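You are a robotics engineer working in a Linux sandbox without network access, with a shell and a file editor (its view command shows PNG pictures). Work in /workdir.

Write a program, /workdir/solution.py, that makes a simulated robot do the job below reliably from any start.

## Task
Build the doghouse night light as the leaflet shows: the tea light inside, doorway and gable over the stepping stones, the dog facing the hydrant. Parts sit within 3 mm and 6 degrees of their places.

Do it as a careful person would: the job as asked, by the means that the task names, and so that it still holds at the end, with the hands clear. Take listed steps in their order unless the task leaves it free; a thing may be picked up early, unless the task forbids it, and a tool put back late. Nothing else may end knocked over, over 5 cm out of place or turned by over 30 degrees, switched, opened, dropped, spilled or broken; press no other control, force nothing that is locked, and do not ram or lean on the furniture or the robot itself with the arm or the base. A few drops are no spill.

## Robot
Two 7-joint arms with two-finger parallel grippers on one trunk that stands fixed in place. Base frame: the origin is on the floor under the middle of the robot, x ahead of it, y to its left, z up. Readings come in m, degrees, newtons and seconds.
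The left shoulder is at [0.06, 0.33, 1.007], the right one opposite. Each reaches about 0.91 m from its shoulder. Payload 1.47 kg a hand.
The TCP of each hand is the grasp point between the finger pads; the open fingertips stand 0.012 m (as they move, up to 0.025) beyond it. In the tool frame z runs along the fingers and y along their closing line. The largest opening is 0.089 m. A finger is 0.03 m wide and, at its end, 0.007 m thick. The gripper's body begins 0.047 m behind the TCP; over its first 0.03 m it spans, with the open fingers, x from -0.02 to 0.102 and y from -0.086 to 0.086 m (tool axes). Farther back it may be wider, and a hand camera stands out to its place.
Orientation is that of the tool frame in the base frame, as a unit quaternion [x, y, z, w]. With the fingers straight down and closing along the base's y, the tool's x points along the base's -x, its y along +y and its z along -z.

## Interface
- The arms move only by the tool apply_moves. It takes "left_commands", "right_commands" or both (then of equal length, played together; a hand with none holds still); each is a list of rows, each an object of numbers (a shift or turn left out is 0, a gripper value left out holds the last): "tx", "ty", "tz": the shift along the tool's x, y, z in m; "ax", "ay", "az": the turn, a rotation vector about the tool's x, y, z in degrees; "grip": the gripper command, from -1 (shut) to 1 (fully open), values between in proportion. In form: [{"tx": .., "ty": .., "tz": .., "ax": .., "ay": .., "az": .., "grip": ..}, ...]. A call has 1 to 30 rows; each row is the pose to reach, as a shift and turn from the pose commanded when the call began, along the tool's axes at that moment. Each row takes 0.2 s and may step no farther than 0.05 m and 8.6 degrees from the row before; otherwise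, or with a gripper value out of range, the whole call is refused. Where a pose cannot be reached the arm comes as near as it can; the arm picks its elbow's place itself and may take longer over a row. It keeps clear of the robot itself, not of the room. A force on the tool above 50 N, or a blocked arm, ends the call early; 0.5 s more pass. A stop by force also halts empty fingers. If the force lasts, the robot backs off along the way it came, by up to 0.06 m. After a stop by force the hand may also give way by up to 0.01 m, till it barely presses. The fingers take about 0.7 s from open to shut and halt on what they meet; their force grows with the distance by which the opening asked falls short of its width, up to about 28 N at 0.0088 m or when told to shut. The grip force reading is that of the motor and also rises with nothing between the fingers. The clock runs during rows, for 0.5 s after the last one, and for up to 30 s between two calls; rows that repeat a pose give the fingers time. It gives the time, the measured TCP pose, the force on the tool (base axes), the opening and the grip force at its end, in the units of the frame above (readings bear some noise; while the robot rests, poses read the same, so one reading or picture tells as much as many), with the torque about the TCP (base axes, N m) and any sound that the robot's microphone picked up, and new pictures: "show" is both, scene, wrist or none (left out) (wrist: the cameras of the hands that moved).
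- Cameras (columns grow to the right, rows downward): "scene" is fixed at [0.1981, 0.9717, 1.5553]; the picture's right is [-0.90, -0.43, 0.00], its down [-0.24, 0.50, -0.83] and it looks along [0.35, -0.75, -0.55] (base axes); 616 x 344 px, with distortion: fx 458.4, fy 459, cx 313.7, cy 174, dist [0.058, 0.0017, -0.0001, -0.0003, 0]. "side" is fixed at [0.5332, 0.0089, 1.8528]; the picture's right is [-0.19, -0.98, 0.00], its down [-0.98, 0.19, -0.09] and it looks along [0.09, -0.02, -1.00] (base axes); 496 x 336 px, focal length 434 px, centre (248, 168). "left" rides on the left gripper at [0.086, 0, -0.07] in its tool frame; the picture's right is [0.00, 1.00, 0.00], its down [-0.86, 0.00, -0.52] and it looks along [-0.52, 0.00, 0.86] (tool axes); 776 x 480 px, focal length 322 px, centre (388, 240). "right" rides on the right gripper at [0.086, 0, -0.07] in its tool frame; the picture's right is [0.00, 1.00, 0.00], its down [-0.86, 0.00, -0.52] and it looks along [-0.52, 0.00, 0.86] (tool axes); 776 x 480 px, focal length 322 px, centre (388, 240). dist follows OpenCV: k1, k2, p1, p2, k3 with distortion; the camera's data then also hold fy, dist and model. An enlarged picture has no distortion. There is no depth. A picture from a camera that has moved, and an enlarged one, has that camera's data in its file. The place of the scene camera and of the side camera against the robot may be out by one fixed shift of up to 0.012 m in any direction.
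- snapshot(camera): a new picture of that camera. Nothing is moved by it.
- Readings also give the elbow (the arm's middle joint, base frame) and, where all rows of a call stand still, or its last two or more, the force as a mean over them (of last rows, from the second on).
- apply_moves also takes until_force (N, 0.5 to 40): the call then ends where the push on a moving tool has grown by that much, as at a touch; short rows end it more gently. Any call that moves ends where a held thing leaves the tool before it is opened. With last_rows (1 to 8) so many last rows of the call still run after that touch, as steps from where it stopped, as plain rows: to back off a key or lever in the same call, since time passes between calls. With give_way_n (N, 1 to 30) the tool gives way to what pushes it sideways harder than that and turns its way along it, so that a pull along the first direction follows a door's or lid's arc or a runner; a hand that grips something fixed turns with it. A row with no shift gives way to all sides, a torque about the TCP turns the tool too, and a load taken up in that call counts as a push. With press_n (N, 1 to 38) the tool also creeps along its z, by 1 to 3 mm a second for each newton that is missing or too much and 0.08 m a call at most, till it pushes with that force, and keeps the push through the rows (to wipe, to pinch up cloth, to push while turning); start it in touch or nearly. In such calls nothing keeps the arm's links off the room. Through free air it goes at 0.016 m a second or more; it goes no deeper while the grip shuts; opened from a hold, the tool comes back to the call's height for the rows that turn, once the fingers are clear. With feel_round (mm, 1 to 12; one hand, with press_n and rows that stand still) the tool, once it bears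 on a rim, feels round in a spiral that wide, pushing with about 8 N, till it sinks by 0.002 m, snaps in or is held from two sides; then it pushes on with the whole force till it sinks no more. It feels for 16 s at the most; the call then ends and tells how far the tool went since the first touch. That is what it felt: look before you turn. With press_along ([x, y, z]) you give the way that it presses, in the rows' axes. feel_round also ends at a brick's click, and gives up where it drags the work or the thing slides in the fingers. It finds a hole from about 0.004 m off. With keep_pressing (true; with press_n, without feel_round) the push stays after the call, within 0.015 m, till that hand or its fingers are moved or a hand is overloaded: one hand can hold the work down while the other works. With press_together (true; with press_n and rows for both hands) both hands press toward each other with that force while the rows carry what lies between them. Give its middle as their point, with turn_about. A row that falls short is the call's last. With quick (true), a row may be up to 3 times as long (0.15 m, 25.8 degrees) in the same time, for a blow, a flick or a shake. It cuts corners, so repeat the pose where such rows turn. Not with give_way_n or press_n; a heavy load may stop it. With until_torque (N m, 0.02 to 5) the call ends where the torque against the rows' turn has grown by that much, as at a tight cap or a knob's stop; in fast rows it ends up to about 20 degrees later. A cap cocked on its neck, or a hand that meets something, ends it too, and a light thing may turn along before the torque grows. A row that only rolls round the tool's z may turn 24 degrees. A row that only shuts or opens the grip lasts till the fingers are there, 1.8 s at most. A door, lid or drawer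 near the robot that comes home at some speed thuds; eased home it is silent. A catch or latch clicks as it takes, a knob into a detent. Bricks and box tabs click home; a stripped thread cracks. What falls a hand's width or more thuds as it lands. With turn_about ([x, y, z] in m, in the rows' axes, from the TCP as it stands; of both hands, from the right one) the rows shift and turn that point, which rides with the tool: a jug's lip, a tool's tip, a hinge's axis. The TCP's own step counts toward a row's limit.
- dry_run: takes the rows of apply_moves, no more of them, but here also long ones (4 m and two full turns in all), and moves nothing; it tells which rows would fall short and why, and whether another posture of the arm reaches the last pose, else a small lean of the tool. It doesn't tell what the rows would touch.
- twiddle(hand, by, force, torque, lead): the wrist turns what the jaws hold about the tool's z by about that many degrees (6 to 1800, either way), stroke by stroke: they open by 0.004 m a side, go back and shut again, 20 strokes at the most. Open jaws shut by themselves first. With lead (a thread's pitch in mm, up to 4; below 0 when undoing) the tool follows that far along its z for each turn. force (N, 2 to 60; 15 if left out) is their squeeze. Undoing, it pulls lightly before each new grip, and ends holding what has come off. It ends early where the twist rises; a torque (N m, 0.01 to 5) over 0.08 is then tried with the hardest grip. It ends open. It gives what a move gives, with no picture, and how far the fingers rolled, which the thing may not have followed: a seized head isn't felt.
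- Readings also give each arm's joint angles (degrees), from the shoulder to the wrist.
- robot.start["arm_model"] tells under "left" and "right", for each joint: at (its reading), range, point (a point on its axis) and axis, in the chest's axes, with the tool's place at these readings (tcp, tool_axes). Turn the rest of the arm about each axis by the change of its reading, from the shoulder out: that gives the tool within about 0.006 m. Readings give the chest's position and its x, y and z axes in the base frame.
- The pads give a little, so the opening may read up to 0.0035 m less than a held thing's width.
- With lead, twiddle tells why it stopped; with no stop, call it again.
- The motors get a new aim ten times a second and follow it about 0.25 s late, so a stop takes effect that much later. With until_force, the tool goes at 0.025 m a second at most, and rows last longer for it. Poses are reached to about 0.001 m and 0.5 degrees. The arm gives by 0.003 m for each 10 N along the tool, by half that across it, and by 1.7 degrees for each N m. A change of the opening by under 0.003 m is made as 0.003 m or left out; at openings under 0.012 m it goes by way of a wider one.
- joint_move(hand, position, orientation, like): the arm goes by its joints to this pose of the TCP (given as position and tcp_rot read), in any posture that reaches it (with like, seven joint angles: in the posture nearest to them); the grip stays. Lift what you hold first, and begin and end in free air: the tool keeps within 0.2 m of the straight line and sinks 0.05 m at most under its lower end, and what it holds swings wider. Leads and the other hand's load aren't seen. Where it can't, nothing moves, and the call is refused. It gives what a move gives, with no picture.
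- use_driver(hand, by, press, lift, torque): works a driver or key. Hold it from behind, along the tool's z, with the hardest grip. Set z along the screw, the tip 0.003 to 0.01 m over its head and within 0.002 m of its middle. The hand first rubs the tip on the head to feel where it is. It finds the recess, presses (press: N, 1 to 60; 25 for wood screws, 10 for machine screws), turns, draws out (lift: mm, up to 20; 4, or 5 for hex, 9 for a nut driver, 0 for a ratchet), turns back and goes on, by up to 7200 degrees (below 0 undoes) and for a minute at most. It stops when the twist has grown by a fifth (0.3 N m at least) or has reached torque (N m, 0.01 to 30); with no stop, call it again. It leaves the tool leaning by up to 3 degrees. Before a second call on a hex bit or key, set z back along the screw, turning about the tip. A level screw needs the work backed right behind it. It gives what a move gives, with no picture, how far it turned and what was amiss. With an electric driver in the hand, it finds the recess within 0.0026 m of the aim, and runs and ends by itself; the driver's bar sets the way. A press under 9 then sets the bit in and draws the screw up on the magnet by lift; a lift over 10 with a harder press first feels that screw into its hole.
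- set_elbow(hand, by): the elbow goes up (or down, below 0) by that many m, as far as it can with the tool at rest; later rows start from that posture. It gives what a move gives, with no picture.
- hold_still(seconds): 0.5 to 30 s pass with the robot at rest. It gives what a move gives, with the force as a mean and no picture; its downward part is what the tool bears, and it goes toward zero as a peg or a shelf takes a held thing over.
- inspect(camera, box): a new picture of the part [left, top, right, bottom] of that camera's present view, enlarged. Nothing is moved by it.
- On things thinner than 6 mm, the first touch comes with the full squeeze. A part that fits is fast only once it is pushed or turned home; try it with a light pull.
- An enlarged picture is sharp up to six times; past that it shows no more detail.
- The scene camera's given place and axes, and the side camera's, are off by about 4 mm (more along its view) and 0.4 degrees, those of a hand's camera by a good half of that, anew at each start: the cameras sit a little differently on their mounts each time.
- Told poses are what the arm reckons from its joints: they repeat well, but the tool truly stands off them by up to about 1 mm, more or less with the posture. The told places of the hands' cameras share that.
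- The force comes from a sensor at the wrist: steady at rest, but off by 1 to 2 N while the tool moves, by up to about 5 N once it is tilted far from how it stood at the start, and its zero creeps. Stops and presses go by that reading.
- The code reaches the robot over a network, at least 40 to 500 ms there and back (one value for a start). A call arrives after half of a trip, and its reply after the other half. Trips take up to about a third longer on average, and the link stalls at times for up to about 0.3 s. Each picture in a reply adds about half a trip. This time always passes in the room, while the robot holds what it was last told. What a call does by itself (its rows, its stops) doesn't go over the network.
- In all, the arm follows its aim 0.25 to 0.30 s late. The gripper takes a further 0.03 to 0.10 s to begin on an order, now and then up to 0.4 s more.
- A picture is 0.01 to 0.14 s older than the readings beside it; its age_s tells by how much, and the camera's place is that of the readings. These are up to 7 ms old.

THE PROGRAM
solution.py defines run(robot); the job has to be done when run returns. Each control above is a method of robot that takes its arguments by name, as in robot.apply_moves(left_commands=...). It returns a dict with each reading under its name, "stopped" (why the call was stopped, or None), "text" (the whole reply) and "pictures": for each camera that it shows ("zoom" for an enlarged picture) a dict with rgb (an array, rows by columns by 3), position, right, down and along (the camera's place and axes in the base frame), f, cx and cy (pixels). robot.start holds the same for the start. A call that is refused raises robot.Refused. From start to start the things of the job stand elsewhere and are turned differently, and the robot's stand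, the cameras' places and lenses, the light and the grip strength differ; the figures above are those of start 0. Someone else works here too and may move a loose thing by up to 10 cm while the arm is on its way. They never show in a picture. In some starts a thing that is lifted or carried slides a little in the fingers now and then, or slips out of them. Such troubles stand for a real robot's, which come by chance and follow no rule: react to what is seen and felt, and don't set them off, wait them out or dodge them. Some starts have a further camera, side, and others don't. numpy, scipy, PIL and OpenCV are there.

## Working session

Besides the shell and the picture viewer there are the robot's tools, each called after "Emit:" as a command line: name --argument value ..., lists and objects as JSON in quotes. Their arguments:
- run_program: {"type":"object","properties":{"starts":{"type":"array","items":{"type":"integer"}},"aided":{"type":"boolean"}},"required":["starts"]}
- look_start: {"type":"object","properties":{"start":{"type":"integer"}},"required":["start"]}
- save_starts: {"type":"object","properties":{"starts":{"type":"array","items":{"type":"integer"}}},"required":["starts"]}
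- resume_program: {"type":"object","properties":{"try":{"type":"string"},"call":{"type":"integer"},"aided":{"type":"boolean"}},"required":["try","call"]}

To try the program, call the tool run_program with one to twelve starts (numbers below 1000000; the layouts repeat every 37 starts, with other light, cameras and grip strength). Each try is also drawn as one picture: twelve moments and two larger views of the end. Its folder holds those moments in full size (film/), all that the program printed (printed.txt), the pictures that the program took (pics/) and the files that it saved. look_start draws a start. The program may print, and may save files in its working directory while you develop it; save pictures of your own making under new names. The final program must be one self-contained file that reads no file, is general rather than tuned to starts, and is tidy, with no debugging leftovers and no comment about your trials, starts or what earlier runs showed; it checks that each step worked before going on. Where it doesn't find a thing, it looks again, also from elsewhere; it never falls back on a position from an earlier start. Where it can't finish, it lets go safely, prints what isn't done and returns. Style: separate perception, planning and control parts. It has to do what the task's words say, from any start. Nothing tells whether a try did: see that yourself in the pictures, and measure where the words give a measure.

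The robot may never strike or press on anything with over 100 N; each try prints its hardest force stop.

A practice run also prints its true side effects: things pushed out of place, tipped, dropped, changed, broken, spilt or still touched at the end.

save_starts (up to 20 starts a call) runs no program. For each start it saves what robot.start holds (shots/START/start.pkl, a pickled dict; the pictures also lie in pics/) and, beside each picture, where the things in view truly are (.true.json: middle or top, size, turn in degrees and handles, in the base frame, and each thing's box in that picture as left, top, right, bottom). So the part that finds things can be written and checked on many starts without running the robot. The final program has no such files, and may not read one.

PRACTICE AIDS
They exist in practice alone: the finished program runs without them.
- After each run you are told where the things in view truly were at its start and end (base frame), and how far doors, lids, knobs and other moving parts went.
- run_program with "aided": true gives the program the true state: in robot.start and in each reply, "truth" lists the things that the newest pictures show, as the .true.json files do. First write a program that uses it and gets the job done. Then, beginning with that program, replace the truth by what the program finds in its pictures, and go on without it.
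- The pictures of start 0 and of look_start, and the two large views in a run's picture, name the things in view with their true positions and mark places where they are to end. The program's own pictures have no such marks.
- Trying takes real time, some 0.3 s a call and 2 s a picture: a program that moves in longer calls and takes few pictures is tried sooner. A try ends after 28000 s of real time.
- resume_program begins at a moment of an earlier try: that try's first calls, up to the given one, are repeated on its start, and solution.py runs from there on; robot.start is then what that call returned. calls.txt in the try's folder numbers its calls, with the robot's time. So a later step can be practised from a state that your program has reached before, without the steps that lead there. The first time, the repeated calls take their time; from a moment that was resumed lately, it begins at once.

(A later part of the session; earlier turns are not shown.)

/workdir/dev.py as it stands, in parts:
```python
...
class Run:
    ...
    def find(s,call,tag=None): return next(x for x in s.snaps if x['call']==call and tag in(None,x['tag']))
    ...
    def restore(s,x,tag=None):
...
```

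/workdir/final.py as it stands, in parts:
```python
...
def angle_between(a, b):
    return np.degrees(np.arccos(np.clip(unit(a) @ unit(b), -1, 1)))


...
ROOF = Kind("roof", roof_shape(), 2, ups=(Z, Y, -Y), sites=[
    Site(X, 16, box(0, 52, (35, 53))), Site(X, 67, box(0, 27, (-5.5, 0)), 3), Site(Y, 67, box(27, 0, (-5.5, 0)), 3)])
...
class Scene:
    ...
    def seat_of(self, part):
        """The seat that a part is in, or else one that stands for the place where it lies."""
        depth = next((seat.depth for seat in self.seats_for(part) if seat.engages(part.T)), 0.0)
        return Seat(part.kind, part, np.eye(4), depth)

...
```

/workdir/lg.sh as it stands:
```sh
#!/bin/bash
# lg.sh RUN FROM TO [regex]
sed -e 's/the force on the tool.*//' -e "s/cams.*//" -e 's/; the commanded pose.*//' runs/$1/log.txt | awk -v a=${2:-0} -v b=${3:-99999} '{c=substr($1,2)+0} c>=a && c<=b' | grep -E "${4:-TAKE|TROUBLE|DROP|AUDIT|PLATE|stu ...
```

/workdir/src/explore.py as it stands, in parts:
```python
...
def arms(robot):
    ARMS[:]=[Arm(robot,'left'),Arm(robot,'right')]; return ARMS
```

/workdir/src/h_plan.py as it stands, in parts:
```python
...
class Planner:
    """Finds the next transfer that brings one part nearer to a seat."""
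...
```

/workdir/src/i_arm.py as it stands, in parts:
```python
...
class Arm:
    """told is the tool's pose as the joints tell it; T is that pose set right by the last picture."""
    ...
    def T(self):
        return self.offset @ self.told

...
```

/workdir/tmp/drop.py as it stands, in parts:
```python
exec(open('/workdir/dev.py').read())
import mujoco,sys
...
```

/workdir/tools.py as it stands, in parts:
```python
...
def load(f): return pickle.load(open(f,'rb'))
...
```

```bash
cd /workdir && cat src/i_arm.py src/z_dev.py
```

```text
# ======================================================================
# Control: one arm with its gripper and its camera
# ======================================================================

PICTURE_SIZE = np.array([776, 480])
ROW_KEYS = ("tx", "ty", "tz", "ax", "ay", "az")


class Trouble(Exception):
    """A step did not work out; the job may still go on in another way."""


class Arm:
    """told is the tool's pose as the joints tell it; T is that pose set right by the last picture."""

    def __init__(self, robot, side):
        self.robot, self.side = robot, side
        chest = pose(robot.start["chest position"], np.array(robot.start["chest axes"]).T)
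        self.chain = Chain(robot.start["arm_model"][side], chest)
        self.focal = robot.start["pictures"][side]["f"]
        outward = np.sign(self.chain.shoulder[1])
        self.home = moved(turn(Z, 20 * outward) @ shift(0.39, 0, 0.03), self.chain.shoulder) @ turn(X, 180) @ turn(Y, 15)
        self.home_q = self.chain.solve([self.home])[0][0]
        self.mount, self.cast, self.offset = np.zeros(6), 0.0, np.eye(4)
        self.partner = self.load = self.grasp = self.width = None
        self.note(robot.start)

    @property
    def T(self):
        return self.offset @ self.told

    @property
    def camera(self):
        return nudge(self.T @ CAMERA_IN_TOOL, self.mount)

    def note(self, reply):
        if f"{self.side}_position" in reply:
            self.told = pose(reply[f"{self.side}_position"],
                             Rotation.from_quat(reply[f"{self.side}_tcp_rot"]).as_matrix())
            self.q = np.radians(reply[f"{self.side}_joint angles"])
            self.opening = reply[f"{self.side}_grip_width"]
        if self.load:
            self.load.T = self.T @ self.grasp
        return reply

    def trust(self, view):
        """Takes over the error that a fit has found in the pose of this arm's camera."""
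        self.offset = view.T @ inverse(view.told)

    def command(self, rows, **options):
        """Plays rows; tells why they were stopped, if they were."""
        return self.note(self.robot.apply_moves(**{f"{self.side}_commands": rows}, **options))["stopped"]

    def follow(self, poses, **options):
        """Moves the tool through poses, one to a row, in as few calls as the limits allow."""
        poses, reached = list(poses), self.T
        while poses:
            rows, last, start = [], np.zeros(6), reached
            while poses and len(rows) < 30:
                twist = twist_between(start, poses[0])
                if rows and np.linalg.norm(twist[3:] - last[3:]) > np.radians(8.5):
                    break
                rows.append(dict(zip(ROW_KEYS, map(float, np.r_[twist[:3], np.degrees(twist[3:])]))))
                last, reached = twist, poses.pop(0)
            stopped = self.command(rows, **options)
            if stopped:
                return stopped
            if gap(self.T, reached)[0] > 0.015:
                return "the arm fell short"
        return None

    def line(self, goal, step=4 * MM, **options):
        """Moves the tool straight to a pose, at most `step` metres a row, and lets it come to rest."""
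        twist = twist_between(self.T, goal)
        distance, angle = gap(self.T, goal)
        n = int(max(distance / step, angle / 2)) + 1
        return self.follow([nudge(self.T, twist * (k + 1) / n) for k in range(n)] + [goal], **options)

    def sweep(self, postures, goal):
        """Moves the tool along a planned path, starting and ending gently."""
        self.offset = np.eye(4)
        tools = np.concatenate([[self.T], self.chain.forward(postures[:-1])[0], [goal]])
        steps = np.array([twist_between(a, b) for a, b in zip(tools, tools[1:])])
        rows = np.maximum(np.linalg.norm(steps[:, :3], axis=1) / 0.04,
                          np.linalg.norm(steps[:, 3:], axis=1) / np.radians(7.5)) + 1e-6
        passed = np.r_[0, np.cumsum(rows)]
        count = np.arange(int(passed[-1]) + 6)
        speeds = np.minimum(1, 0.15 * np.minimum(count + 1, count[::-1] + 0.7) ** 1.2)
        poses = []
        for progress in np.cumsum(speeds) / speeds.sum() * passed[-1]:
            i = min(np.searchsorted(passed, progress, "right") - 1, len(steps) - 1)
            poses.append(nudge(tools[i], steps[i] * (progress - passed[i]) / rows[i]))
        return self.follow(poses + [goal, goal])

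    def unfold(self):
        """Goes home by its joints, which puts the elbow up; tells whether it could."""
        self.offset = np.eye(4)
        try:
            self.note(self.robot.joint_move(
                hand=self.side, position=self.home[:3, 3].tolist(), like=np.degrees(self.home_q).tolist(),
                orientation=Rotation.from_matrix(self.home[:3, :3]).as_quat().tolist()))
        except self.robot.Refused:
            return False
        return True

    def raise_elbow(self):
        """Puts the elbow back up where it has sagged; the tool stays at rest."""
        usual, met = self.chain.solve([self.told])
        wanted, present = self.chain.forward(np.array([usual[0], self.q]))[1][:, 3, 2]
        if met[0] and wanted - present > 0.03:
            with contextlib.suppress(self.robot.Refused):
                self.note(self.robot.set_elbow(hand=self.side, by=float(wanted - present + 0.01)))

    @property
    def is_home(self):
        return gap(self.T, self.home)[0] < 0.02

    @property
    def is_twisted(self):
        """Whether the shoulder or the wrist has turned over."""
        q = np.degrees(self.q)
        return abs(q[2]) > 90 or abs(q[4]) > 140 or q[5] < 0

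    def open_to(self, opening):
        self.command([{"grip": float(np.clip(2 * opening / 0.0888 - 1, -1, 1))}])

    def holds(self, width):
        """Whether the shut jaws stand as they do on a thing of this width."""
        return max(width - 4.5 * MM, 0.5 * width) < self.opening < width + 3 * MM

    def close_up(self, points, screens=()):
        """An enlarged view that holds these points."""
        local = carry(inverse(self.camera), np.asarray(points))
        pixels = PICTURE_SIZE / 2 + self.focal * local[:, :2] / np.maximum(local[:, 2:], 0.02)
        pixels = np.clip(pixels, 0, PICTURE_SIZE)
        half = PICTURE_SIZE / 2 * np.clip(np.max((np.ptp(pixels, axis=0) + 8) / PICTURE_SIZE), 1 / 6, 1)
        middle = np.clip((pixels.min(0) + pixels.max(0)) / 2, half, PICTURE_SIZE - half)
        box = [int(v) for v in np.r_[middle - half, middle + half]]
        picture = self.note(self.robot.inspect(camera=self.side, box=box))["pictures"]["zoom"]
        axes = np.column_stack([picture[key] for key in ("right", "down", "along")])
        told = pose(picture["position"], Rotation.from_matrix(axes).as_matrix())
        fingers = Body(hand_shape(self.opening, as_screen=True), self.told)
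        return View(picture, nudge(told, self.mount), self.side, [fingers, *screens], self.cast)


# ======================================================================
# Control: the two arms in the room
# ======================================================================

class Crew:
    """Moves the arms through free air, clear of the things on the table and of each other."""

    def __init__(self, robot):
        self.arms = left, right = Arm(robot, "left"), Arm(robot, "right")
        left.partner, right.partner = right, left
        self.scene = None
        table = Shape([(box((330, 1300), 900, (700, 850)), "table"), (box((780, 1300), 500, (700, 1020)), "white")],
                      spacing=50.0)
        self.unseen = [Body(table, np.eye(4))]

    @property
    def obstacles(self):
        return self.scene.obstacles() if self.scene else self.unseen

    def unfold(self):
        for arm in sorted(self.arms, key=lambda arm: abs(arm.T[1, 3])):
            if not arm.unfold():
                self.park(arm)

    def straighten(self, arm):
        """Gets an arm into its usual kind of posture."""
        arm.raise_elbow()
        if arm.is_twisted:
            back = unit((arm.chain.shoulder - arm.T[:3, 3]) * (1, 1, 0))
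            arm.line(moved(arm.T, max(arm.home[2, 3] - arm.T[2, 3], 0) * (Z + 0.3 * back)), step=0.02)
            if arm.T[2, 3] > arm.home[2, 3] - 0.05:
                arm.unfold()

    def travel(self, arm, goal, q, may_ask=True):
        """Brings a tool to a pose, if need be after sending the other arm home. Tells whether a way was found."""
        self.straighten(arm)
        path = plan_path(arm, goal, q, self.obstacles)
        if path is None and not hand_clear(arm, arm.T, self.obstacles, 0.01):
            arm.line(moved(arm.T, 0.04 * Z), until_force=8)
            path = plan_path(arm, goal, q, self.obstacles)
        if path is None and may_ask and self.make_way(arm):
            path = plan_path(arm, goal, q, self.obstacles)
        stopped = path is not None and arm.sweep(path, goal)
        if stopped:
            arm.line(moved(arm.T, 0.03 * Z), until_force=10)
            raise Trouble(f"the {arm.side} arm was stopped on its way: {stopped}")
        return path is not None

    def park(self, arm):
        return not arm.is_home and self.travel(arm, arm.home, arm.home_q, may_ask=False)

    def make_way(self, arm):
        """Sends the other arm home; where this one shuts it in, this one goes home first. Tells whether it went."""
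        other = arm.partner
        return not (other.load or other.is_home) and (self.park(other) or (self.park(arm) and self.park(other)))

    def make_room(self, arm, postures):
        if not arms_clear(arm, postures, arm.partner.q[None], 0.035).all():
            self.make_way(arm)

    def bring(self, arm, goal, q, postures):
        """Brings a tool to a pose, with room made for the postures that follow."""
        self.make_room(arm, postures)
        if not (arms_clear(arm, postures, arm.partner.q[None], 0.01).all() and self.travel(arm, goal, q)):
            raise Trouble(f"the {arm.side} arm finds no way")

    def spread(self, arm, opening):
        """Sets the opening of an empty hand, after backing off till there is room for that."""
        if abs(arm.opening - opening) > 2 * MM:
            for back in (0.0, 0.02, 0.04, 0.06):
                if not collides(Body(hand_shape(opening), arm.T @ shift(z=-back)), self.obstacles, 3 * MM):
                    break
            if back:
                arm.line(arm.T @ shift(z=-back), step=0.01)
            arm.open_to(opening)

    def aim(self, outlook, arms, busy=None, through=()):
        """Brings the camera of one of the arms to a good place and gives that arm, or None.

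        busy: postures that the other arm is about to take; it then stays where it is.
        """
        occluders = [body for body in self.obstacles if body not in through]
        if busy is not None:
            worker = arms[0].partner
            occluders.append(Body(hand_shape(worker.opening), worker.T))
        options, tries = outlook.viewpoints(arms, occluders), 0
        if busy is not None and options:
            clear = arms_clear(arms[0], np.array([q for _, _, q in options]), np.vstack([busy, worker.q]), 0.035)
            options = list(itertools.compress(options, clear))
        for arm, tool, q in options[:600]:
            if q is arm.q:
                return arm
            if links_clear(arm, q[None], self.obstacles)[0] and hand_clear(arm, tool, self.obstacles, 0.02, SAFE_HEIGHT):
                if self.travel(arm, tool, q, may_ask=busy is None):
                    return arm
                tries += 1
                if tries > 8:
                    break
        return None

    def pictures(self, points, distance, elevations, arms=None, window=None, through=(), earlier=()):
        """Views of points, one from each of several sets of elevations, each from a new side."""
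        views = []
        for steepness in elevations:
            outlook = Outlook(points, distance, steepness, [*earlier, *(view.eye for view in views)])
            arm = self.aim(outlook, arms or self.arms, through=through)
            if arm:
                views.append(arm.close_up(points if window is None else window))
        return views


# ---------------------------------------------------------------- dev hooks
import pickle, time, traceback
np.set_printoptions(precision=2, suppress=True, linewidth=200)
DEV = dict(calls=[], log=[], t=0.0, npic=0, out='', replay=False, drawn=0)
def log(*a):
    line = f"[{len(DEV['calls'])} {DEV['t']:.0f}s] " + ' '.join(str(x) for x in a); DEV['log'].append(line)
    if DEV['replay']: print(line, flush=True)
class Recorder:
    def __init__(self, robot):
        self._r = robot; self.start = robot.start; self.Refused = robot.Refused
    def __getattr__(self, name):
        def call(**kw):
            try: r = getattr(self._r, name)(**kw)
            except self.Refused as e:
                DEV['calls'].append((name, kw, dict(refused=str(e)))); log('REFUSED', name, e); raise
            rec = {k: v for k, v in r.items() if k not in ('pictures', 'text', 'truth')}
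            rec['pictures'] = {k: dict(p, rgb=None) for k, p in (r.get('pictures') or {}).items()}; DEV['npic'] += len(rec['pictures'])
            if r.get('truth'): DEV.setdefault('truth', []).append((len(DEV['calls']), r['truth']))
            DEV['calls'].append((name, kw, rec)); DEV['t'] = r.get('time_s', DEV['t']); DEV['last'] = r
            return r
        return call
def wrap(cls, name, after=None, before=None):
    f = getattr(cls, name)
    def g(self, *a, **k):
        pre = before(self, *a, **k) if before else None
        t = time.process_time(); r = f(self, *a, **k)
        if after: after(self, r, pre, time.process_time() - t, *a, **k)
        return r
    setattr(cls, name, g)
def tw(v): return f"({' '.join(f'{x*1e3:.2f}' for x in v[:3])} | {' '.join(f'{x:.2f}' for x in np.degrees(v[3:]))})"
def kit(sc, p): return np.round(carry(inverse(sc.tray.T), p) * 1e3).astype(int).tolist()
def keep(tag, sc, views, bodies): pass
def _cu(self, v, pre, dt, *a, **k):
    v.info = dict(n=DEV['npic'] - 1, call=len(DEV['calls']), f=v.f, cx=v.centre[0] + .5, cy=v.centre[1] + .5, side=self.side, tool=self.told, opening=self.opening, q=self.q, mount=self.mount)
wrap(Arm, 'close_up', _cu)
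def snapper(name):
    def before(sc, views, *a):
        def enc(x):
            if isinstance(x, Part): return ('part', sc.parts.index(x))
            if isinstance(x, Seat): return ('seat', (sc.seats + sc.racks).index(x)) if x in sc.seats + sc.racks else ('place', sc.parts.index(sc.held), x.local)
            if isinstance(x, list): return ('list', [enc(y) for y in x])
            if isinstance(x, np.ndarray) and x.size > 100: return ('points', x.min(0), x.max(0))
            return ('raw', x if isinstance(x, np.ndarray) else None)
        def scr(b):
            k = next((k for k in SHAPES if SHAPES[k] is b.shape), None); return (k, b.T)
        DEV.setdefault('snaps', []).append(dict(tag=name, call=len(DEV['calls']), args=[enc(x) for x in a], plate=sc.plate.T, tray=sc.tray.T, leaflet=sc.leaflet.T if len(sc.leaflet.shape.colours) == 2 else None,
            parts=[(p.T, p.studied, p.last_seen) for p in sc.parts], held=sc.held and sc.parts.index(sc.held), built={sc.seats.index(s): sc.parts.index(p) for s, p in sc.built.items()},
            views=[dict(v.info, T=v.T, told=v.told, cast=v.cast, screens=[scr(b) for b in v.screens]) for v in views]))
    wrap(Scene, name, None, before)
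SHAPES = {}
_hs = _hand_shape
def _hand_shape(*k): SHAPES[k] = _hs(*k); return SHAPES[k]
def _cmd(self, r, pre, dt, rows, **o):
    f = np.array(DEV['last'].get(self.side + '_ft_force', (0, 0, 0)))
    if r or np.linalg.norm(f) > 3 or 'grip' in rows[0]: log('   cmd', self.side, len(rows), o, 'grip' in rows[0] and f'open {self.opening*1e3:.1f} gf {DEV["last"].get(self.side+"_grip_force")}', 'F', f, r and r[:150])
wrap(Arm, 'command', _cmd)
def _sweep(self, r, pre, dt, postures, goal):
    d, a = gap(self.T, goal); dq = np.degrees(np.abs(self.q - postures[-1])).max()
    if d > 1.5 * MM or a > 0.7 or dq > 25: log(f'   sweep {self.side} off {d*1e3:.1f}mm {a:.1f}deg dq {dq:.0f}', np.degrees(self.q).round())
wrap(Arm, 'sweep', _sweep)
wrap(Crew, 'park', lambda self, r, pre, dt, arm: r and log('   park', arm.side))
wrap(Crew, 'aim', lambda self, r, pre, dt, o, *a, **k: (r is None or dt > 4) and log(f'   aim {r and r.side} {dt:.1f}s'))
wrap(Scene, 'calibrate', lambda self, r, pre, dt, views: log('calibrate', {h: (tw(v[0]), v[1]) for h, v in r.items()}, 'plate', self.plate.T[:3, 3] * 1e3, 'tray', tw(twist_between(self.plate.T, self.tray.T)), 'leaflet', self.leaflet.shape.radius.round(3), 'missing', [p.kind.name for p in self.parts if p.T is None and p.kind in dict(RACKED)]))
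def _search(self, r, pre, dt, views, points, parts):
    log(f'search {dt:.0f}s', [(p.kind.name, p.T is not None and (kit(self, p.middle), round(angle_between(p.T[:3, 2], Z)), round(self.credit(views, p), 2))) for p in parts]); keep('search', self, views, [p for p in parts if p.T is not None])
wrap(Scene, 'search_all', _search)
def _study(self, r, pre, dt, views, part, *a):
    log('study', part.kind.name, len(views), 'LOST' if part.T is None else f'{kit(self, part.middle)} tilt {angle_between(part.T[:3,2],Z):.0f} moved {np.linalg.norm(part.middle-carry(pre,part.shape.middle))*1e3:.1f} {Seat(part.kind,Body(None,pre),np.eye(4),0).misfit(part.T)[1]:.0f}deg credit {self.credit(views, part):.2f}')
    keep('study', self, views, [Body(part.shape, pre if part.T is None else part.T)])
wrap(Scene, 'study', _study, lambda self, views, part: part.T)
def _review(self, r, pre, dt, views, parts, *a):
    if len(parts) < 6 or r: log('  review', [(p.kind.name, 'GONE' if p.T is None else tw(twist_between(T, p.T)) + f' {credit(self.evidence(views,p),p,self.obstacles(p),3):.2f}') for p, T in zip(parts, pre) if len(parts) < 6 or p.T is None], 'cam', tw(twist_between(views[0].told, views[0].T)))
    keep('review', self, views[:3], [Body(p.shape, T if p.T is None else p.T) for p, T in zip(parts, pre)])
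wrap(Scene, 'review', _review, lambda self, views, parts, *a: [p.T for p in parts])
def _held(self, r, pre, dt, views, cameras, tool, seat):
    log('  held', r, 'd', tw(twist_between(pre, self.held.T)), f'credit {self.credit(views, self.held):.2f}', 'cams', [tw(twist_between(v.told, v.T)) for v in views], f'{dt:.1f}s')
    keep('held', self, views, [self.held, *self.anchors()])
wrap(Scene, 'locate_held', _held, lambda self, *a: self.held.T)
def off_seat(seat, T): return min((twist_between(seat.T @ S, T) for S in seat.kind.symmetries), key=lambda t: np.linalg.norm(t[3:]))
def _seated(self, r, pre, dt, views, part, seat):
    log('  seated', r, 'arm said', tw(off_seat(seat, pre)), 'seen', tw(off_seat(seat, part.T)), f'credit {self.credit(views, part):.2f}'); keep('seated', self, views, [part, *self.anchors()])
wrap(Scene, 'check_seated', _seated, lambda self, views, part, seat: part.T)
def _take(self, t):
    DEV['takes'] = DEV.get('takes', 0) + 1
    log(f"TAKE {t.part.kind.name} {t.arm.side} at {kit(self.scene, t.part.middle)} w{t.grip.width*1e3:.0f} lean {angle_between((t.part.T@t.grip.tool)[:3,2],-Z):.0f}/{angle_between((t.seat.T@t.symmetry@t.grip.tool)[:3,2],-Z):.0f} cost {t.cost:.1f} ->", 'seat' if t.seat in self.scene.seats else 'rack' if t.seat.depth else 'mat', kit(self.scene, t.seat.T[:3, 3]))
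wrap(Builder, 'take', None, _take)
wrap(Builder, 'recover', None, lambda self: log('RECOVER'))
def _audit(self, r, pre, dt, views):
    gone = [(s.kind.name, kit(self, s.T[:3, 3])) for s in pre if s not in self.built]
    log('AUDIT', len(views), 'of', len(pre), 'unbuilt', gone, f'{dt:.1f}s')
wrap(Scene, 'audit', _audit, lambda self, views: dict(self.built))
wrap(Scene, 'follow_plate', lambda self, r, pre, dt, *a: r and log('PLATE MOVED', tw(twist_between(pre, self.plate.T))), lambda self, *a: self.plate.T)
wrap(Arm, 'raise_elbow', lambda self, r, pre, dt: np.abs(pre - self.q).max() > 0.01 and log('   elbow', self.side, np.degrees(pre).round(), '->', np.degrees(self.q).round()), lambda self: self.q)
wrap(Arm, 'unfold', lambda self, r, pre, dt: log('   unfold', self.side, r, np.degrees(pre).round()), lambda self: self.q)
wrap(Builder, 'set_down', None, lambda self, arm: log('SET DOWN', arm.load.kind.name))
wrap(Scene, 'confirm', lambda self, r, pre, dt, view, part: r and log('  confirm', part.kind.name, tw(twist_between(pre, part.T))), lambda self, view, part: part.T)
_nt = next_transfer
def next_transfer(scene, arms, seat):
    t = time.process_time(); r = _nt(scene, arms, seat); t = time.process_time() - t
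    if t > 8 or r is None:
        log(f'   plan {t:.0f}s', r is not None)
        if r is None: DEV.setdefault('snaps', []).append(dict(tag='plan', call=len(DEV['calls']), args=[], plate=scene.plate.T, tray=scene.tray.T, leaflet=scene.leaflet.T if len(scene.leaflet.shape.colours) == 2 else None, parts=[(p.T, p.studied, p.last_seen) for p in scene.parts], held=None, built={scene.seats.index(s): scene.parts.index(p) for s, p in scene.built.items()}, views=[], clutter=[(c.shape.corners, c.T) for c in scene.clutter]))
    return r
for _n in ('audit', 'calibrate', 'search_all', 'study', 'review', 'locate_held', 'check_seated'): snapper(_n)
_init = Trouble.__init__
def _trouble(self, *a): _init(self, *a); log('TROUBLE', *a)
Trouble.__init__ = _trouble
_run = run
def run(robot):
    try: _run(Recorder(robot))
    except Exception: log(traceback.format_exc()); print(traceback.format_exc()[-600:])
    if not DEV['replay']:
        open('log.txt', 'w').write('\n'.join(DEV['log']) + '\n')
        start = dict(robot.start, pictures={k: dict(p, rgb=None) for k, p in robot.start['pictures'].items()})
        pickle.dump(dict(start=start, calls=DEV['calls'], truth=DEV.get('truth'), snaps=DEV.get('snaps')), open('rec.pkl', 'wb'))
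        print(f"robot time {DEV['t']:.0f}s, {len(DEV['calls'])} calls")
```

```bash
cd /workdir && export OMP_NUM_THREADS=1 && cat > tmp/r20.py <<'E'
exec(open('/workdir/dev.py').read())
r=Run('016_start20'); x=r.find(363,'plan'); sc,_,_=r.restore(x)
start=r.rec['start']; 
start=dict(start); 
rb=NS(start=start); arms=[Arm(rb,'left'),Arm(rb,'right')]
for a in arms: a.q=a.home_q; a.told=a.home
arms[0].partner,arms[1].partner=arms[1],arms[0]
roof=next(p for p in sc.parts if p.kind is ROOF)
print(roof.T, arms[1].chain.shoulder, 'clutter',[(c[0].min(0),c[0].max(0)) for c in x['clutter']])
P=Planner(sc,arms,roof); here=sc.seat_of(roof)
cost,q=P.reach(arms[1],here,0)
for a,c in zip(P.approaches,cost):
    t=roof.T@a.tool
    lean=angle_between(t[:3,2],-Z)
    if lean<80 and a.width<0.02: print(round(lean), t[:3,2].round(2), c, np.linalg.norm(t[:3,3]-0.247*t[:3,2]-arms[1].chain.shoulder).round(3))
print(np.degrees(arms[1].chain.limits))
ch=arms[1].chain
print(ch.points, ch.axes, ch.tool)
E
python3 tmp/r20.py
```

```text
[[ 0.988  -0.147   0.0476  0.783 ]
 [ 0.1472  0.9891 -0.0021 -0.3171]
 [-0.0468  0.0091  0.9989  0.7486]
 [ 0.      0.      0.      1.    ]] [ 0.0601 -0.3301  1.007 ] clutter []
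74 [ 0.13 -0.95 -0.27] inf 0.753
60 [ 0.1  -0.86 -0.51] inf 0.741
45 [ 0.07 -0.7  -0.71] inf 0.734
30 [ 0.03 -0.49 -0.87] inf 0.731
15 [-0.01 -0.25 -0.97] inf 0.732
3 [-0.05  0.   -1.  ] inf 0.739
16 [-0.08  0.26 -0.96] inf 0.75
31 [-0.11  0.5  -0.86] inf 0.764
46 [-0.14  0.7  -0.7 ] inf 0.78
61 [-0.15  0.86 -0.49] inf 0.798
76 [-0.15  0.96 -0.25] inf 0.815
76 [-0.15  0.96 -0.25] inf 0.815
61 [-0.15  0.86 -0.49] inf 0.798
46 [-0.14  0.7  -0.7 ] inf 0.78
31 [-0.11  0.5  -0.86] inf 0.764
16 [-0.08  0.26 -0.96] inf 0.75
3 [-0.05  0.   -1.  ] inf 0.739
15 [-0.01 -0.25 -0.97] inf 0.732
30 [ 0.03 -0.49 -0.87] inf 0.731
45 [ 0.07 -0.7  -0.71] inf 0.734
60 [ 0.1  -0.86 -0.51] inf 0.741
74 [ 0.13 -0.95 -0.27] inf 0.753
[[-175.  175.]
 [-116.  118.]
 [-175.  175.]
 [  -3.  181.]
 [-175.  175.]
 [ -95.  178.]
 [-175.  175.]]
[[ 0.0601 -0.3301  1.007 ]
 [ 0.0601 -0.3301  1.007 ]
 [ 0.0856 -0.4439  1.2758]
 [ 0.1355 -0.4278  1.2779]
 [ 0.4629 -0.3037  1.251 ]
 [ 0.4629 -0.3037  1.251 ]
 [ 0.5314 -0.2704  1.1541]] [[ 0.      0.      1.    ]
 [ 0.9758  0.2186  0.    ]
 [ 0.087  -0.3886  0.9173]
 [-0.2969  0.8688  0.3962]
 [ 0.8637  0.4213 -0.2765]
 [-0.4387  0.8986 -0.0012]
 [ 0.0021 -0.0003 -1.    ]] [[-1.      0.0011  0.0021  0.5317]
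 [ 0.0011  1.     -0.0003 -0.2704]
 [-0.0021 -0.0003 -1.      1.0043]
 [ 0.      0.      0.      1.    ]]
```

```bash
cd /workdir && export OMP_NUM_THREADS=1 && cat > tmp/lay.py <<'E'
import json,glob,numpy as np,pickle
def truth(n):
    out=[]
    for f in glob.glob(f'/workdir/shots/{n%37}/pics/*.true.json'):
        j=json.load(open(f)); j=j if isinstance(j,list) else j['things']
        for t in j:
            if not any(t['name']==o['name'] and np.allclose(t['centre'],o['centre']) for o in out): out.append(t)
    return out
for n in range(37):
    T=truth(n)
    s=pickle.load(open(f'/workdir/shots/{n}/start.pkl','rb'))
    row=[]
    for t in T:
        if any(k in t['name'] for k in ('roof','dog','fence post','plate','base')): row.append(f"{t['name'].split()[-1]} {np.round(t['centre'],3).tolist()} {t.get('turn')}")
    print(n, ' | '.join(sorted(row)))
print(T[0], {t['name'] for t in T})
E
python3 tmp/lay.py
```

```text
0 dog [0.698, 0.264, 0.775] None | post [0.689, -0.184, 0.776] None | post [0.809, -0.265, 0.765] None | roof [0.527, -0.257, 0.781] None
1 dog [0.491, 0.151, 0.775] None | post [0.619, -0.26, 0.776] None | post [0.807, -0.35, 0.765] None | roof [0.641, -0.149, 0.781] None
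2 dog [0.697, 0.115, 0.775] None | post [0.729, -0.01, 0.776] None | post [0.732, -0.102, 0.776] None | roof [0.791, -0.333, 0.772] None
3 dog [0.718, 0.42, 0.764] None | post [0.671, -0.497, 0.765] None | post [0.743, -0.438, 0.765] None | roof [0.506, -0.286, 0.781] None
4 dog [0.56, 0.221, 0.775] None | post [0.563, -0.403, 0.776] None | post [0.715, -0.139, 0.776] None | roof [0.592, -0.235, 0.781] None
5 dog [0.439, -0.09, 0.775] None | post [0.542, -0.392, 0.776] None | post [0.79, -0.322, 0.765] None | roof [0.466, -0.303, 0.781] None
6 dog [0.771, 0.438, 0.764] None | post [0.467, -0.291, 0.776] None | post [0.529, -0.377, 0.776] None | roof [0.555, -0.185, 0.781] None
7 dog [0.517, 0.164, 0.775] None | post [0.718, -0.5, 0.765] None | post [0.818, -0.374, 0.765] None | roof [0.579, -0.259, 0.781] None
8 dog [0.746, 0.255, 0.764] None | post [0.555, -0.439, 0.776] None | post [0.73, -0.414, 0.776] None | roof [0.482, -0.248, 0.781] None
9 dog [0.608, 0.54, 0.764] None | post [0.547, -0.356, 0.776] None | post [0.601, -0.197, 0.776] None | roof [0.51, -0.145, 0.781] None
10 dog [0.707, 0.472, 0.764] None | post [0.716, -0.447, 0.765] None | post [0.79, -0.315, 0.765] None | roof [0.573, -0.19, 0.781] None
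11 dog [0.775, 0.334, 0.764] None | post [0.486, -0.36, 0.776] None | post [0.558, -0.253, 0.776] None | roof [0.477, -0.151, 0.781] None
12 dog [0.759, 0.314, 0.764] None | post [0.547, -0.495, 0.776] None | post [0.591, -0.211, 0.776] None | roof [0.607, -0.309, 0.781] None
13 dog [0.511, 0.543, 0.764] None | post [0.758, -0.265, 0.765] None | post [0.767, -0.375, 0.765] None | roof [0.468, -0.155, 0.781] None
14 dog [0.423, 0.396, 0.764] None | post [0.579, -0.145, 0.776] None | post [0.695, 0.03, 0.776] None | roof [0.469, -0.202, 0.781] None
15 dog [0.833, 0.228, 0.764] None | post [0.816, -0.306, 0.765] None | post [0.846, -0.107, 0.749] None | roof [0.633, -0.316, 0.781] None
16 dog [0.692, 0.297, 0.775] None | post [0.613, -0.327, 0.776] None | post [0.872, -0.255, 0.749] None | roof [0.568, -0.181, 0.781] None
17 dog [0.79, 0.288, 0.764] None | post [0.58, -0.201, 0.776] None | post [0.76, -0.316, 0.765] None | roof [0.487, -0.205, 0.781] None
18 dog [0.49, 0.237, 0.775] None | post [0.551, -0.396, 0.776] None | post [0.793, -0.459, 0.765] None | roof [0.571, -0.209, 0.781] None
19 dog [0.493, 0.17, 0.775] None | post [0.537, -0.303, 0.776] None | post [0.692, -0.221, 0.776] None | roof [0.572, -0.489, 0.778] None
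20 dog [0.417, 0.279, 0.764] None | post [0.698, -0.042, 0.776] None | post [0.727, -0.449, 0.765] None | roof [0.783, -0.317, 0.772] None
21 dog [0.447, 0.473, 0.775] None | post [0.484, -0.253, 0.776] None | post [0.504, -0.144, 0.776] None | roof [0.597, -0.076, 0.781] None
22 dog [0.457, 0.257, 0.775] None | post [0.56, -0.332, 0.776] None | post [0.775, -0.351, 0.765] None | roof [0.56, -0.164, 0.781] None
23 dog [0.75, 0.174, 0.764] None | post [0.601, -0.191, 0.776] None | post [0.779, -0.275, 0.765] None | roof [0.465, -0.186, 0.781] None
24 dog [0.458, -0.035, 0.775] None | post [0.632, -0.516, 0.776] None | post [0.749, -0.264, 0.765] None | roof [0.488, -0.308, 0.781] None
25 dog [0.544, 0.568, 0.747] None | post [0.758, -0.037, 0.765] None | post [0.786, -0.186, 0.765] None | roof [0.5, -0.316, 0.781] None
26 dog [0.449, 0.066, 0.775] None | post [0.494, -0.314, 0.776] None | post [0.79, -0.37, 0.765] None | roof [0.528, -0.168, 0.781] None
27 dog [0.741, 0.403, 0.775] None | post [0.574, -0.407, 0.776] None | post [0.582, -0.321, 0.776] None | roof [0.629, -0.234, 0.781] None
28 dog [0.76, 0.196, 0.764] None | post [0.771, -0.144, 0.749] None | post [0.775, -0.06, 0.765] None | roof [0.514, -0.208, 0.781] None
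29 dog [0.49, 0.011, 0.775] None | post [0.525, -0.432, 0.776] None | post [0.689, -0.451, 0.776] None | roof [0.524, -0.24, 0.781] None
30 dog [0.756, 0.486, 0.767] None | post [0.507, -0.267, 0.776] None | post [0.762, -0.128, 0.765] None | roof [0.582, -0.106, 0.781] None
31 dog [0.589, 0.395, 0.777] None | post [0.519, -0.256, 0.776] None | post [0.624, -0.347, 0.776] None | roof [0.555, -0.145, 0.781] None
32 dog [0.65, 0.488, 0.764] None | post [0.535, -0.409, 0.776] None | post [0.784, -0.414, 0.765] None | roof [0.468, -0.202, 0.781] None
33 dog [0.42, 0.142, 0.764] None | post [0.566, -0.401, 0.776] None | post [0.594, -0.251, 0.776] None | roof [0.497, -0.22, 0.781] None
34 dog [0.448, 0.229, 0.775] None | post [0.559, -0.323, 0.776] None | post [0.771, -0.407, 0.765] None | roof [0.513, -0.194, 0.781] None
35 dog [0.789, 0.365, 0.764] None | post [0.651, -0.202, 0.776] None | post [0.783, -0.381, 0.765] None | roof [0.485, -0.188, 0.781] None
36 dog [0.547, 0.355, 0.775] None | post [0.495, -0.266, 0.776] None | post [0.77, -0.055, 0.765] None | roof [0.514, -0.11, 0.781] None
{'name': 'house post', 'centre': [0.695, -0.04, 0.794], 'size': [0.018, 0.018, 0.08], 'yaw': -90.0, 'tilt': 0, 'foot_top_z': [0.754, 0.834], 'box': [307, 194, 317, 207]} {'picket fence', 'window wall', 'wooden dog', 'fence post', 'doorway wall', 'bone sign', 'house post', 'doghouse roof'}
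```

```bash
cd /workdir && W=200 ./lg.sh 016_start18 0 9999 | tail -50; echo; W=200 ./lg.sh 016_start17 0 9999 | head -150
```

```text
[77 242s] TAKE house post right at [95, -195, 23] w18 lean 15/15 cost 3.4 -> seat [35, 40, 0]
[93 277s] TAKE house post right at [95, -244, 23] w18 lean 0/0 cost 2.7 -> seat [-40, 40, 0]
[110 322s] TAKE house post right at [95, -294, 23] w18 lean 0/0 cost 2.8 -> seat [35, -35, 0]
[133 376s] TAKE house post right at [95, -345, 23] w18 lean 1/0 cost 2.9 -> seat [-40, -35, 0]
[150 421s] TAKE window wall left at [90, 150, 15] w5 lean 15/15 cost 3.6 -> seat [35, 3, 0]
[169 476s] TAKE window wall left at [90, 245, 14] w5 lean 1/0 cost 2.9 -> seat [-2, 40, 0]
[177 500s] DROP window wall at [700. 133. 873.]
[180 505s] TROUBLE the left arm was stopped on its way: the held thing left the tool (practice)
[187 528s] search 1s [('window wall', ([72, 63, -2], 62, np.float64(0.85)))]
[192 548s] study window wall 2 [72, 63, -2] tilt 62 moved 0.3 0deg credit 0.92
[200 578s] AUDIT 3 of 6 unbuilt [] 1.9s
[200 578s] search 0s []
[200 578s] TAKE window wall left at [72, 63, -2] w65 lean 3/30 cost 19.9 -> mat [-103, 24, -18]
[209 613s] DROP window wall at [720.  59. 863.]
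[212 618s] TROUBLE the left arm was stopped on its way: the held thing left the tool (practice)
[218 634s] search 1s [('window wall', ([58, 64, 10], 90, np.float64(0.85)))]
[222 645s] study window wall 2 [58, 64, 9] tilt 90 moved 0.5 0deg credit 0.92
[228 661s] AUDIT 3 of 6 unbuilt [] 2.0s
[228 661s] search 0s []
[228 661s] TAKE window wall left at [58, 64, 9] w5 lean 53/45 cost 15.7 -> rack [90, 245, -18]
[236 687s] DROP window wall at [677.  81. 914.]
[244 709s] TROUBLE it slipped out of the jaws
[251 734s] search 1s [('window wall', ([15, 198, 12], 90, np.float64(0.82)))]
[255 746s] study window wall 2 [14, 198, 12] tilt 14 moved 0.5 90deg credit 0.92
[263 775s] AUDIT 3 of 6 unbuilt [] 2.1s
[263 775s] search 0s []
[263 775s] TAKE window wall left at [90, 340, 15] w5 lean 1/0 cost 3.3 -> seat [-2, 40, 0]
[284 825s]    plan 48s False
[284 825s] TROUBLE no window wall can be brought to its place
[288 865s] study window wall 2 [15, 197, 13] tilt 14 moved 0.9 0deg credit 0.91
[294 882s] AUDIT 3 of 7 unbuilt [] 2.2s
[294 882s] search 0s []
[294 882s]    plan 48s False
[294 882s] TROUBLE no window wall can be brought to its place
[299 926s] study window wall 2 [15, 198, 12] tilt 14 moved 0.5 0deg credit 0.94
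[306 951s] AUDIT 3 of 7 unbuilt [] 2.2s
[306 951s] search 0s []
[306 951s]    plan 50s False
[306 951s] TROUBLE no window wall can be brought to its place
[310 992s] study window wall 2 [15, 198, 12] tilt 14 moved 0.1 0deg credit 0.89
[315 1006s]    elbow right [ 33. -42. -41. 136. -33.  66.  28.] -> [  4. -32. -20. 137. -14.  58.  12.]
[317 1010s] AUDIT 3 of 7 unbuilt [] 2.1s
[317 1010s] search 0s []
[317 1010s]    plan 48s False
[317 1010s] TROUBLE no window wall can be brought to its place
[322 1054s] study window wall 2 [14, 198, 12] tilt 14 moved 0.2 0deg credit 0.94
[331 1089s] AUDIT 3 of 7 unbuilt [] 2.2s
[331 1089s] search 0s []
[331 1089s]    plan 50s False
[331 1089s] TROUBLE no window wall can be brought to its place

[1 4s]    unfold left True [  40.  -14.  -14.  118.   -4.   76. -153.]
[2 7s]    unfold right True [  80.  -34.  -47.  124.  -24.   81. -138.]
[28 69s] search 18s [('roof', ([-113, -260, 10], 0, np.float64(0.93))), ('tea light', ([-34, -471, 0], 1, np.float64(0.89))), ('tree', ([189, -313, 11], 0, np.float64(0.89))), ('hydrant', ([23, -455, 
[32 108s] study tea light 2 [-34, -471, 0] tilt 2 moved 0.4 2deg credit 0.92
[36 119s] study fence post 2 [-20, -256, 5] tilt 0 moved 0.5 1deg credit 0.91
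[40 129s] study fence post 2 [160, -371, -7] tilt 0 moved 1.2 0deg credit 0.80
[44 139s] study roof 2 [-113, -260, 10] tilt 0 moved 0.2 0deg credit 0.92
[48 149s] study tree 2 [187, -312, 14] tilt 1 moved 3.9 1deg credit 0.84
[52 158s] study dog 2 [189, 232, -6] tilt 1 moved 1.7 1deg credit 0.74
[57 172s] study hydrant 2 [23, -455, 4] tilt 0 moved 0.6 88deg credit 0.84
[57 172s] TAKE tea light right at [-34, -471, 0] w38 lean 2/0 cost 5.1 -> seat [-2, 3, -4]
[79 216s] TAKE house post right at [95, -195, 23] w18 lean 15/15 cost 3.5 -> seat [35, 40, 0]
[97 255s] TAKE house post right at [95, -245, 23] w18 lean 0/0 cost 2.8 -> seat [-40, 40, 0]
[114 293s] TAKE house post right at [95, -295, 23] w18 lean 0/0 cost 2.8 -> seat [35, -35, 0]
[136 339s] TAKE house post right at [95, -345, 23] w18 lean 0/0 cost 2.9 -> seat [-40, -35, 0]
[152 371s] TAKE window wall left at [90, 150, 15] w5 lean 0/0 cost 2.8 -> seat [35, 3, 0]
[171 417s] TAKE window wall left at [90, 245, 15] w5 lean 0/0 cost 2.8 -> seat [-2, 40, 0]
[189 460s] TAKE window wall left at [90, 340, 15] w5 lean 0/0 cost 3.0 -> seat [-2, -35, 0]
[207 505s] TAKE doorway wall left at [5, 150, 15] w5 lean 0/0 cost 2.6 -> seat [-40, 3, 0]
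[224 547s] TAKE fence post right at [160, -371, -7] w18 lean 0/0 cost 2.9 -> seat [35, -110, 0]
[241 584s] TAKE fence post right at [-20, -256, 5] w18 lean 0/0 cost 2.6 -> seat [-40, -110, 0]
[258 620s] TAKE picket fence right at [-85, 150, -1] w5 lean 0/0 cost 3.1 -> seat [35, -72, 0]
[267 643s] DROP picket fence at [634. -14. 875.]
[270 648s] TROUBLE the right arm was stopped on its way: the held thing left the tool (practice)
[277 668s] search 23s [('picket fence', ([35, -72, 34], 46, np.float64(0.67)))]
[281 701s] study picket fence 2 [35, -73, 34] tilt 46 moved 0.4 0deg credit 0.82
[288 721s] AUDIT 3 of 11 unbuilt [] 3.0s
[288 721s] search 0s []
[288 721s]    plan 37s True
[288 721s] TAKE window wall left at [-2, -35, 33] w5 lean 0/0 cost 3.0 -> rack [90, 245, -18]
[304 787s]    plan 40s True
[304 787s] TAKE window wall left at [35, 2, 33] w5 lean 0/0 cost 2.5 -> rack [90, 150, -18]
[312 841s] DROP window wall at [691. 205. 874.]
[315 845s] TROUBLE the left arm was stopped on its way: the held thing left the tool (practice)
[318 850s]    elbow left [ 71.  42. -61.  72.   8.  79. 105.] -> [ 54.  32. -30.  72. -13.  80. 116.]
[322 860s] search 1s [('window wall', ([90, 150, 15], 0, np.float64(0.87)))]
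[326 872s] study window wall 2 [90, 150, 15] tilt 1 moved 0.6 0deg credit 0.92
[334 898s] AUDIT 3 of 9 unbuilt [] 2.9s
[334 898s] search 0s []
[334 898s]    plan 68s True
[334 898s] TAKE window wall left at [90, 150, 15] w5 lean 1/0 cost 3.2 -> seat [35, 3, 0]
[353 972s]    plan 49s True
[353 972s] TAKE window wall left at [36, 3, 33] w5 lean 0/0 cost 2.1 -> rack [90, 150, -18]
[369 1032s]    plan 71s True
[369 1032s] TAKE window wall left at [90, 150, 14] w5 lean 0/0 cost 2.1 -> seat [35, 3, 0]
[378 1088s] DROP window wall at [636.  57. 890.]
[382 1090s] TROUBLE it slipped out of the jaws
[388 1103s] search 2s [('window wall', ([35, 3, 33], 179, np.float64(0.89)))]
[391 1110s] study window wall 2 [35, 2, 33] tilt 90 moved 0.2 89deg credit 0.88
[394 1117s]    elbow right [ 20.  38.  55. 117. -99.  93.  94.] -> [ 40.  28.  30. 116. -89.  80.  95.]
[399 1133s] AUDIT 3 of 9 unbuilt [] 2.5s
[399 1133s] search 0s []
[399 1133s]    plan 12s True
[399 1133s] TAKE window wall left at [35, 2, 33] w5 lean 45/45 cost 10.1 -> rack [90, 340, -18]
[419 1190s]    plan 65s True
[419 1190s] TAKE window wall left at [90, 245, 14] w5 lean 0/0 cost 2.9 -> seat [35, 3, 0]
[438 1267s]    plan 42s True
[438 1267s] TAKE window wall left at [36, 3, 33] w5 lean 1/0 cost 2.3 -> rack [90, 150, -18]
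[454 1327s]    plan 63s True
[454 1327s] TAKE window wall left at [90, 150, 14] w5 lean 0/0 cost 2.3 -> seat [35, 3, 0]
[463 1382s] DROP window wall at [636.  58. 890.]
[467 1385s] TROUBLE it slipped out of the jaws
[474 1404s] search 2s [('window wall', ([35, 3, 33], 90, np.float64(0.92)))]
[478 1415s] study window wall 2 [35, 3, 33] tilt 0 moved 0.2 90deg credit 0.93
[486 1445s] AUDIT 3 of 10 unbuilt [] 2.9s
[486 1445s] search 0s []
[486 1445s]    plan 41s True
[486 1445s] TAKE window wall right at [35, 3, 33] w5 lean 0/0 cost 2.9 -> rack [-85, 150, -18]
[504 1520s]    plan 60s True
[504 1520s] TAKE window wall right at [-85, 150, 15] w5 lean 0/0 cost 2.3 -> seat [35, 3, 0]
[512 1570s] DROP window wall at [636.  58. 890.]
[516 1572s] TROUBLE it slipped out of the jaws
[523 1594s] search 1s [('window wall', ([35, 3, 33], 180, np.float64(0.9)))]
[527 1604s] study window wall 2 [34, 3, 33] tilt 90 moved 0.3 90deg credit 0.80
[534 1628s] AUDIT 3 of 9 unbuilt [] 2.4s
[534 1628s] search 0s []
[534 1628s]    plan 9s True
[534 1628s] TAKE window wall left at [34, 3, 33] w5 lean 30/60 cost 8.7 -> rack [90, 245, -18]
[588 1725s]    plan 66s True
[588 1725s] TAKE window wall left at [90, 241, 15] w5 lean 3/0 cost 2.7 -> seat [35, 3, 0]
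[633 1847s]    plan 40s True
[633 1847s] TAKE window wall left at [35, 4, 33] w5 lean 0/0 cost 2.3 -> rack [90, 150, -18]
[639 1888s] TROUBLE stopped in row 7 (left hand): the held thing left the tool
[646 1909s] search 1s [('window wall', ([35, 4, 33], 1, np.float64(0.9)))]
[651 1924s] study window wall 2 [35, 3, 33] tilt 1 moved 0.7 0deg credit 0.91
[658 1949s] AUDIT 3 of 10 unbuilt [] 3.1s
[658 1949s] search 0s []
[658 1949s]    plan 40s True
[658 1949s] TAKE window wall right at [35, 3, 33] w5 lean 14/15 cost 3.2 -> rack [-85, 150, -18]
[676 2020s]    plan 58s True
[676 2020s] TAKE window wall right at [-85, 150, 15] w5 lean 15/15 cost 3.0 -> seat [35, 3, 0]
[719 2138s] TROUBLE it does not go in
[719 2138s] SET DOWN window wall
[758 2222s] TROUBLE it does not go in
[783 2281s] AUDIT 3 of 9 unbuilt [] 2.5s
[783 2281s] search 0s []
[783 2281s] TAKE picket fence left at [35, -71, 34] w5 lean 2/45 cost 6.0 -> rack [90, 150, -18]
[803 2325s] TAKE window wall left at [90, 340, 15] w5 lean 0/0 cost 2.5 -> seat [35, 3, 0]
[828 2388s] TAKE window wall left at [-85, 150, 15] w5 lean 15/15 cost 3.7 -> seat [-2, -35, 0]
[849 2436s] TAKE picket fence left at [90, 150, -1] w5 lean 0/0 cost 2.9 -> seat [35, -72, 0]
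[867 2480s] TAKE picket fence left at [5, 245, -1] w5 lean 0/0 cost 3.1 -> seat [-40, -72, 0]
[885 2526s] TAKE picket fence left at [5, 340, -1] w5 lean 0/0 cost 3.4 -> seat [-3, -110, 0]
[909 2590s] AUDIT 3 of 14 unbuilt [] 3.5s
[909 2590s] search 0s []
[909 2590s] TAKE roof right at [-113, -260, 10] w16 lean 0/0 cost 3.7 -> seat [-2, 2, 66]
[926 2625s] TAKE bone sign left at [-85, 340, 1] w12 lean 0/0 cost 2.9 -> seat [-2, 2, 119]
[944 2665s] TAKE tree right at [189, -313, 11] w34 lean 15/15 cost 5.3 -> seat [-3, -79, 0]
[963 2707s] TAKE dog left at [189, 232, -6] w60 lean 16/15 cost 12.8 -> seat [-75, -60, 0]
[974 2737s] TROUBLE the left arm was stopped on its way: stopped in row 9 (left hand): the held thing left the tool
[980 2750s] search 1s [('dog', ([130, 249, -13], 89, np.float64(0.59)))]
[984 2761s] study dog 2 [130, 250, -13] tilt 90 moved 0.8 1deg credit 0.73
[991 2780s] AUDIT 3 of 17 unbuilt [] 3.4s
[991 2780s] search 0s []
[991 2780s] TAKE dog left at [130, 250, -13] w60 lean 30/60 cost 35.6 -> seat [-75, -60, 0]
[1001 2807s] TROUBLE the jaws did not close on it
[1006 2820s] study dog 2 [143, 241, -16] tilt 65 moved 16.2 33deg credit 0.74
[1012 2838s] AUDIT 3 of 17 unbuilt [] 3.2s
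[1012 2838s] search 0s []
[1012 2838s] TAKE dog left at [143, 241, -16] w60 lean 36/30 cost 18.5 -> seat [-75, -60, 0]
[1033 2884s] TAKE hydrant right at [22, -454, 5] w20 lean 15/15 cost 8.6 -> seat [-75, -120, 0]
[1050 2925s] TROUBLE no room for the fingers with this hold
[1050 2925s] SET DOWN hydrant
[1068 2972s] AUDIT 3 of 18 unbuilt [] 3.2s
[1068 2972s] search 0s []
[1068 2972s] TAKE hydrant right at [5, -357, 7] w20 lean 0/0 cost 9.7 -> seat [-75, -120, 0]
[1093 3042s] AUDIT 3 of 19 unbuilt [] 3.7s
[1093 3042s] search 0s []
```

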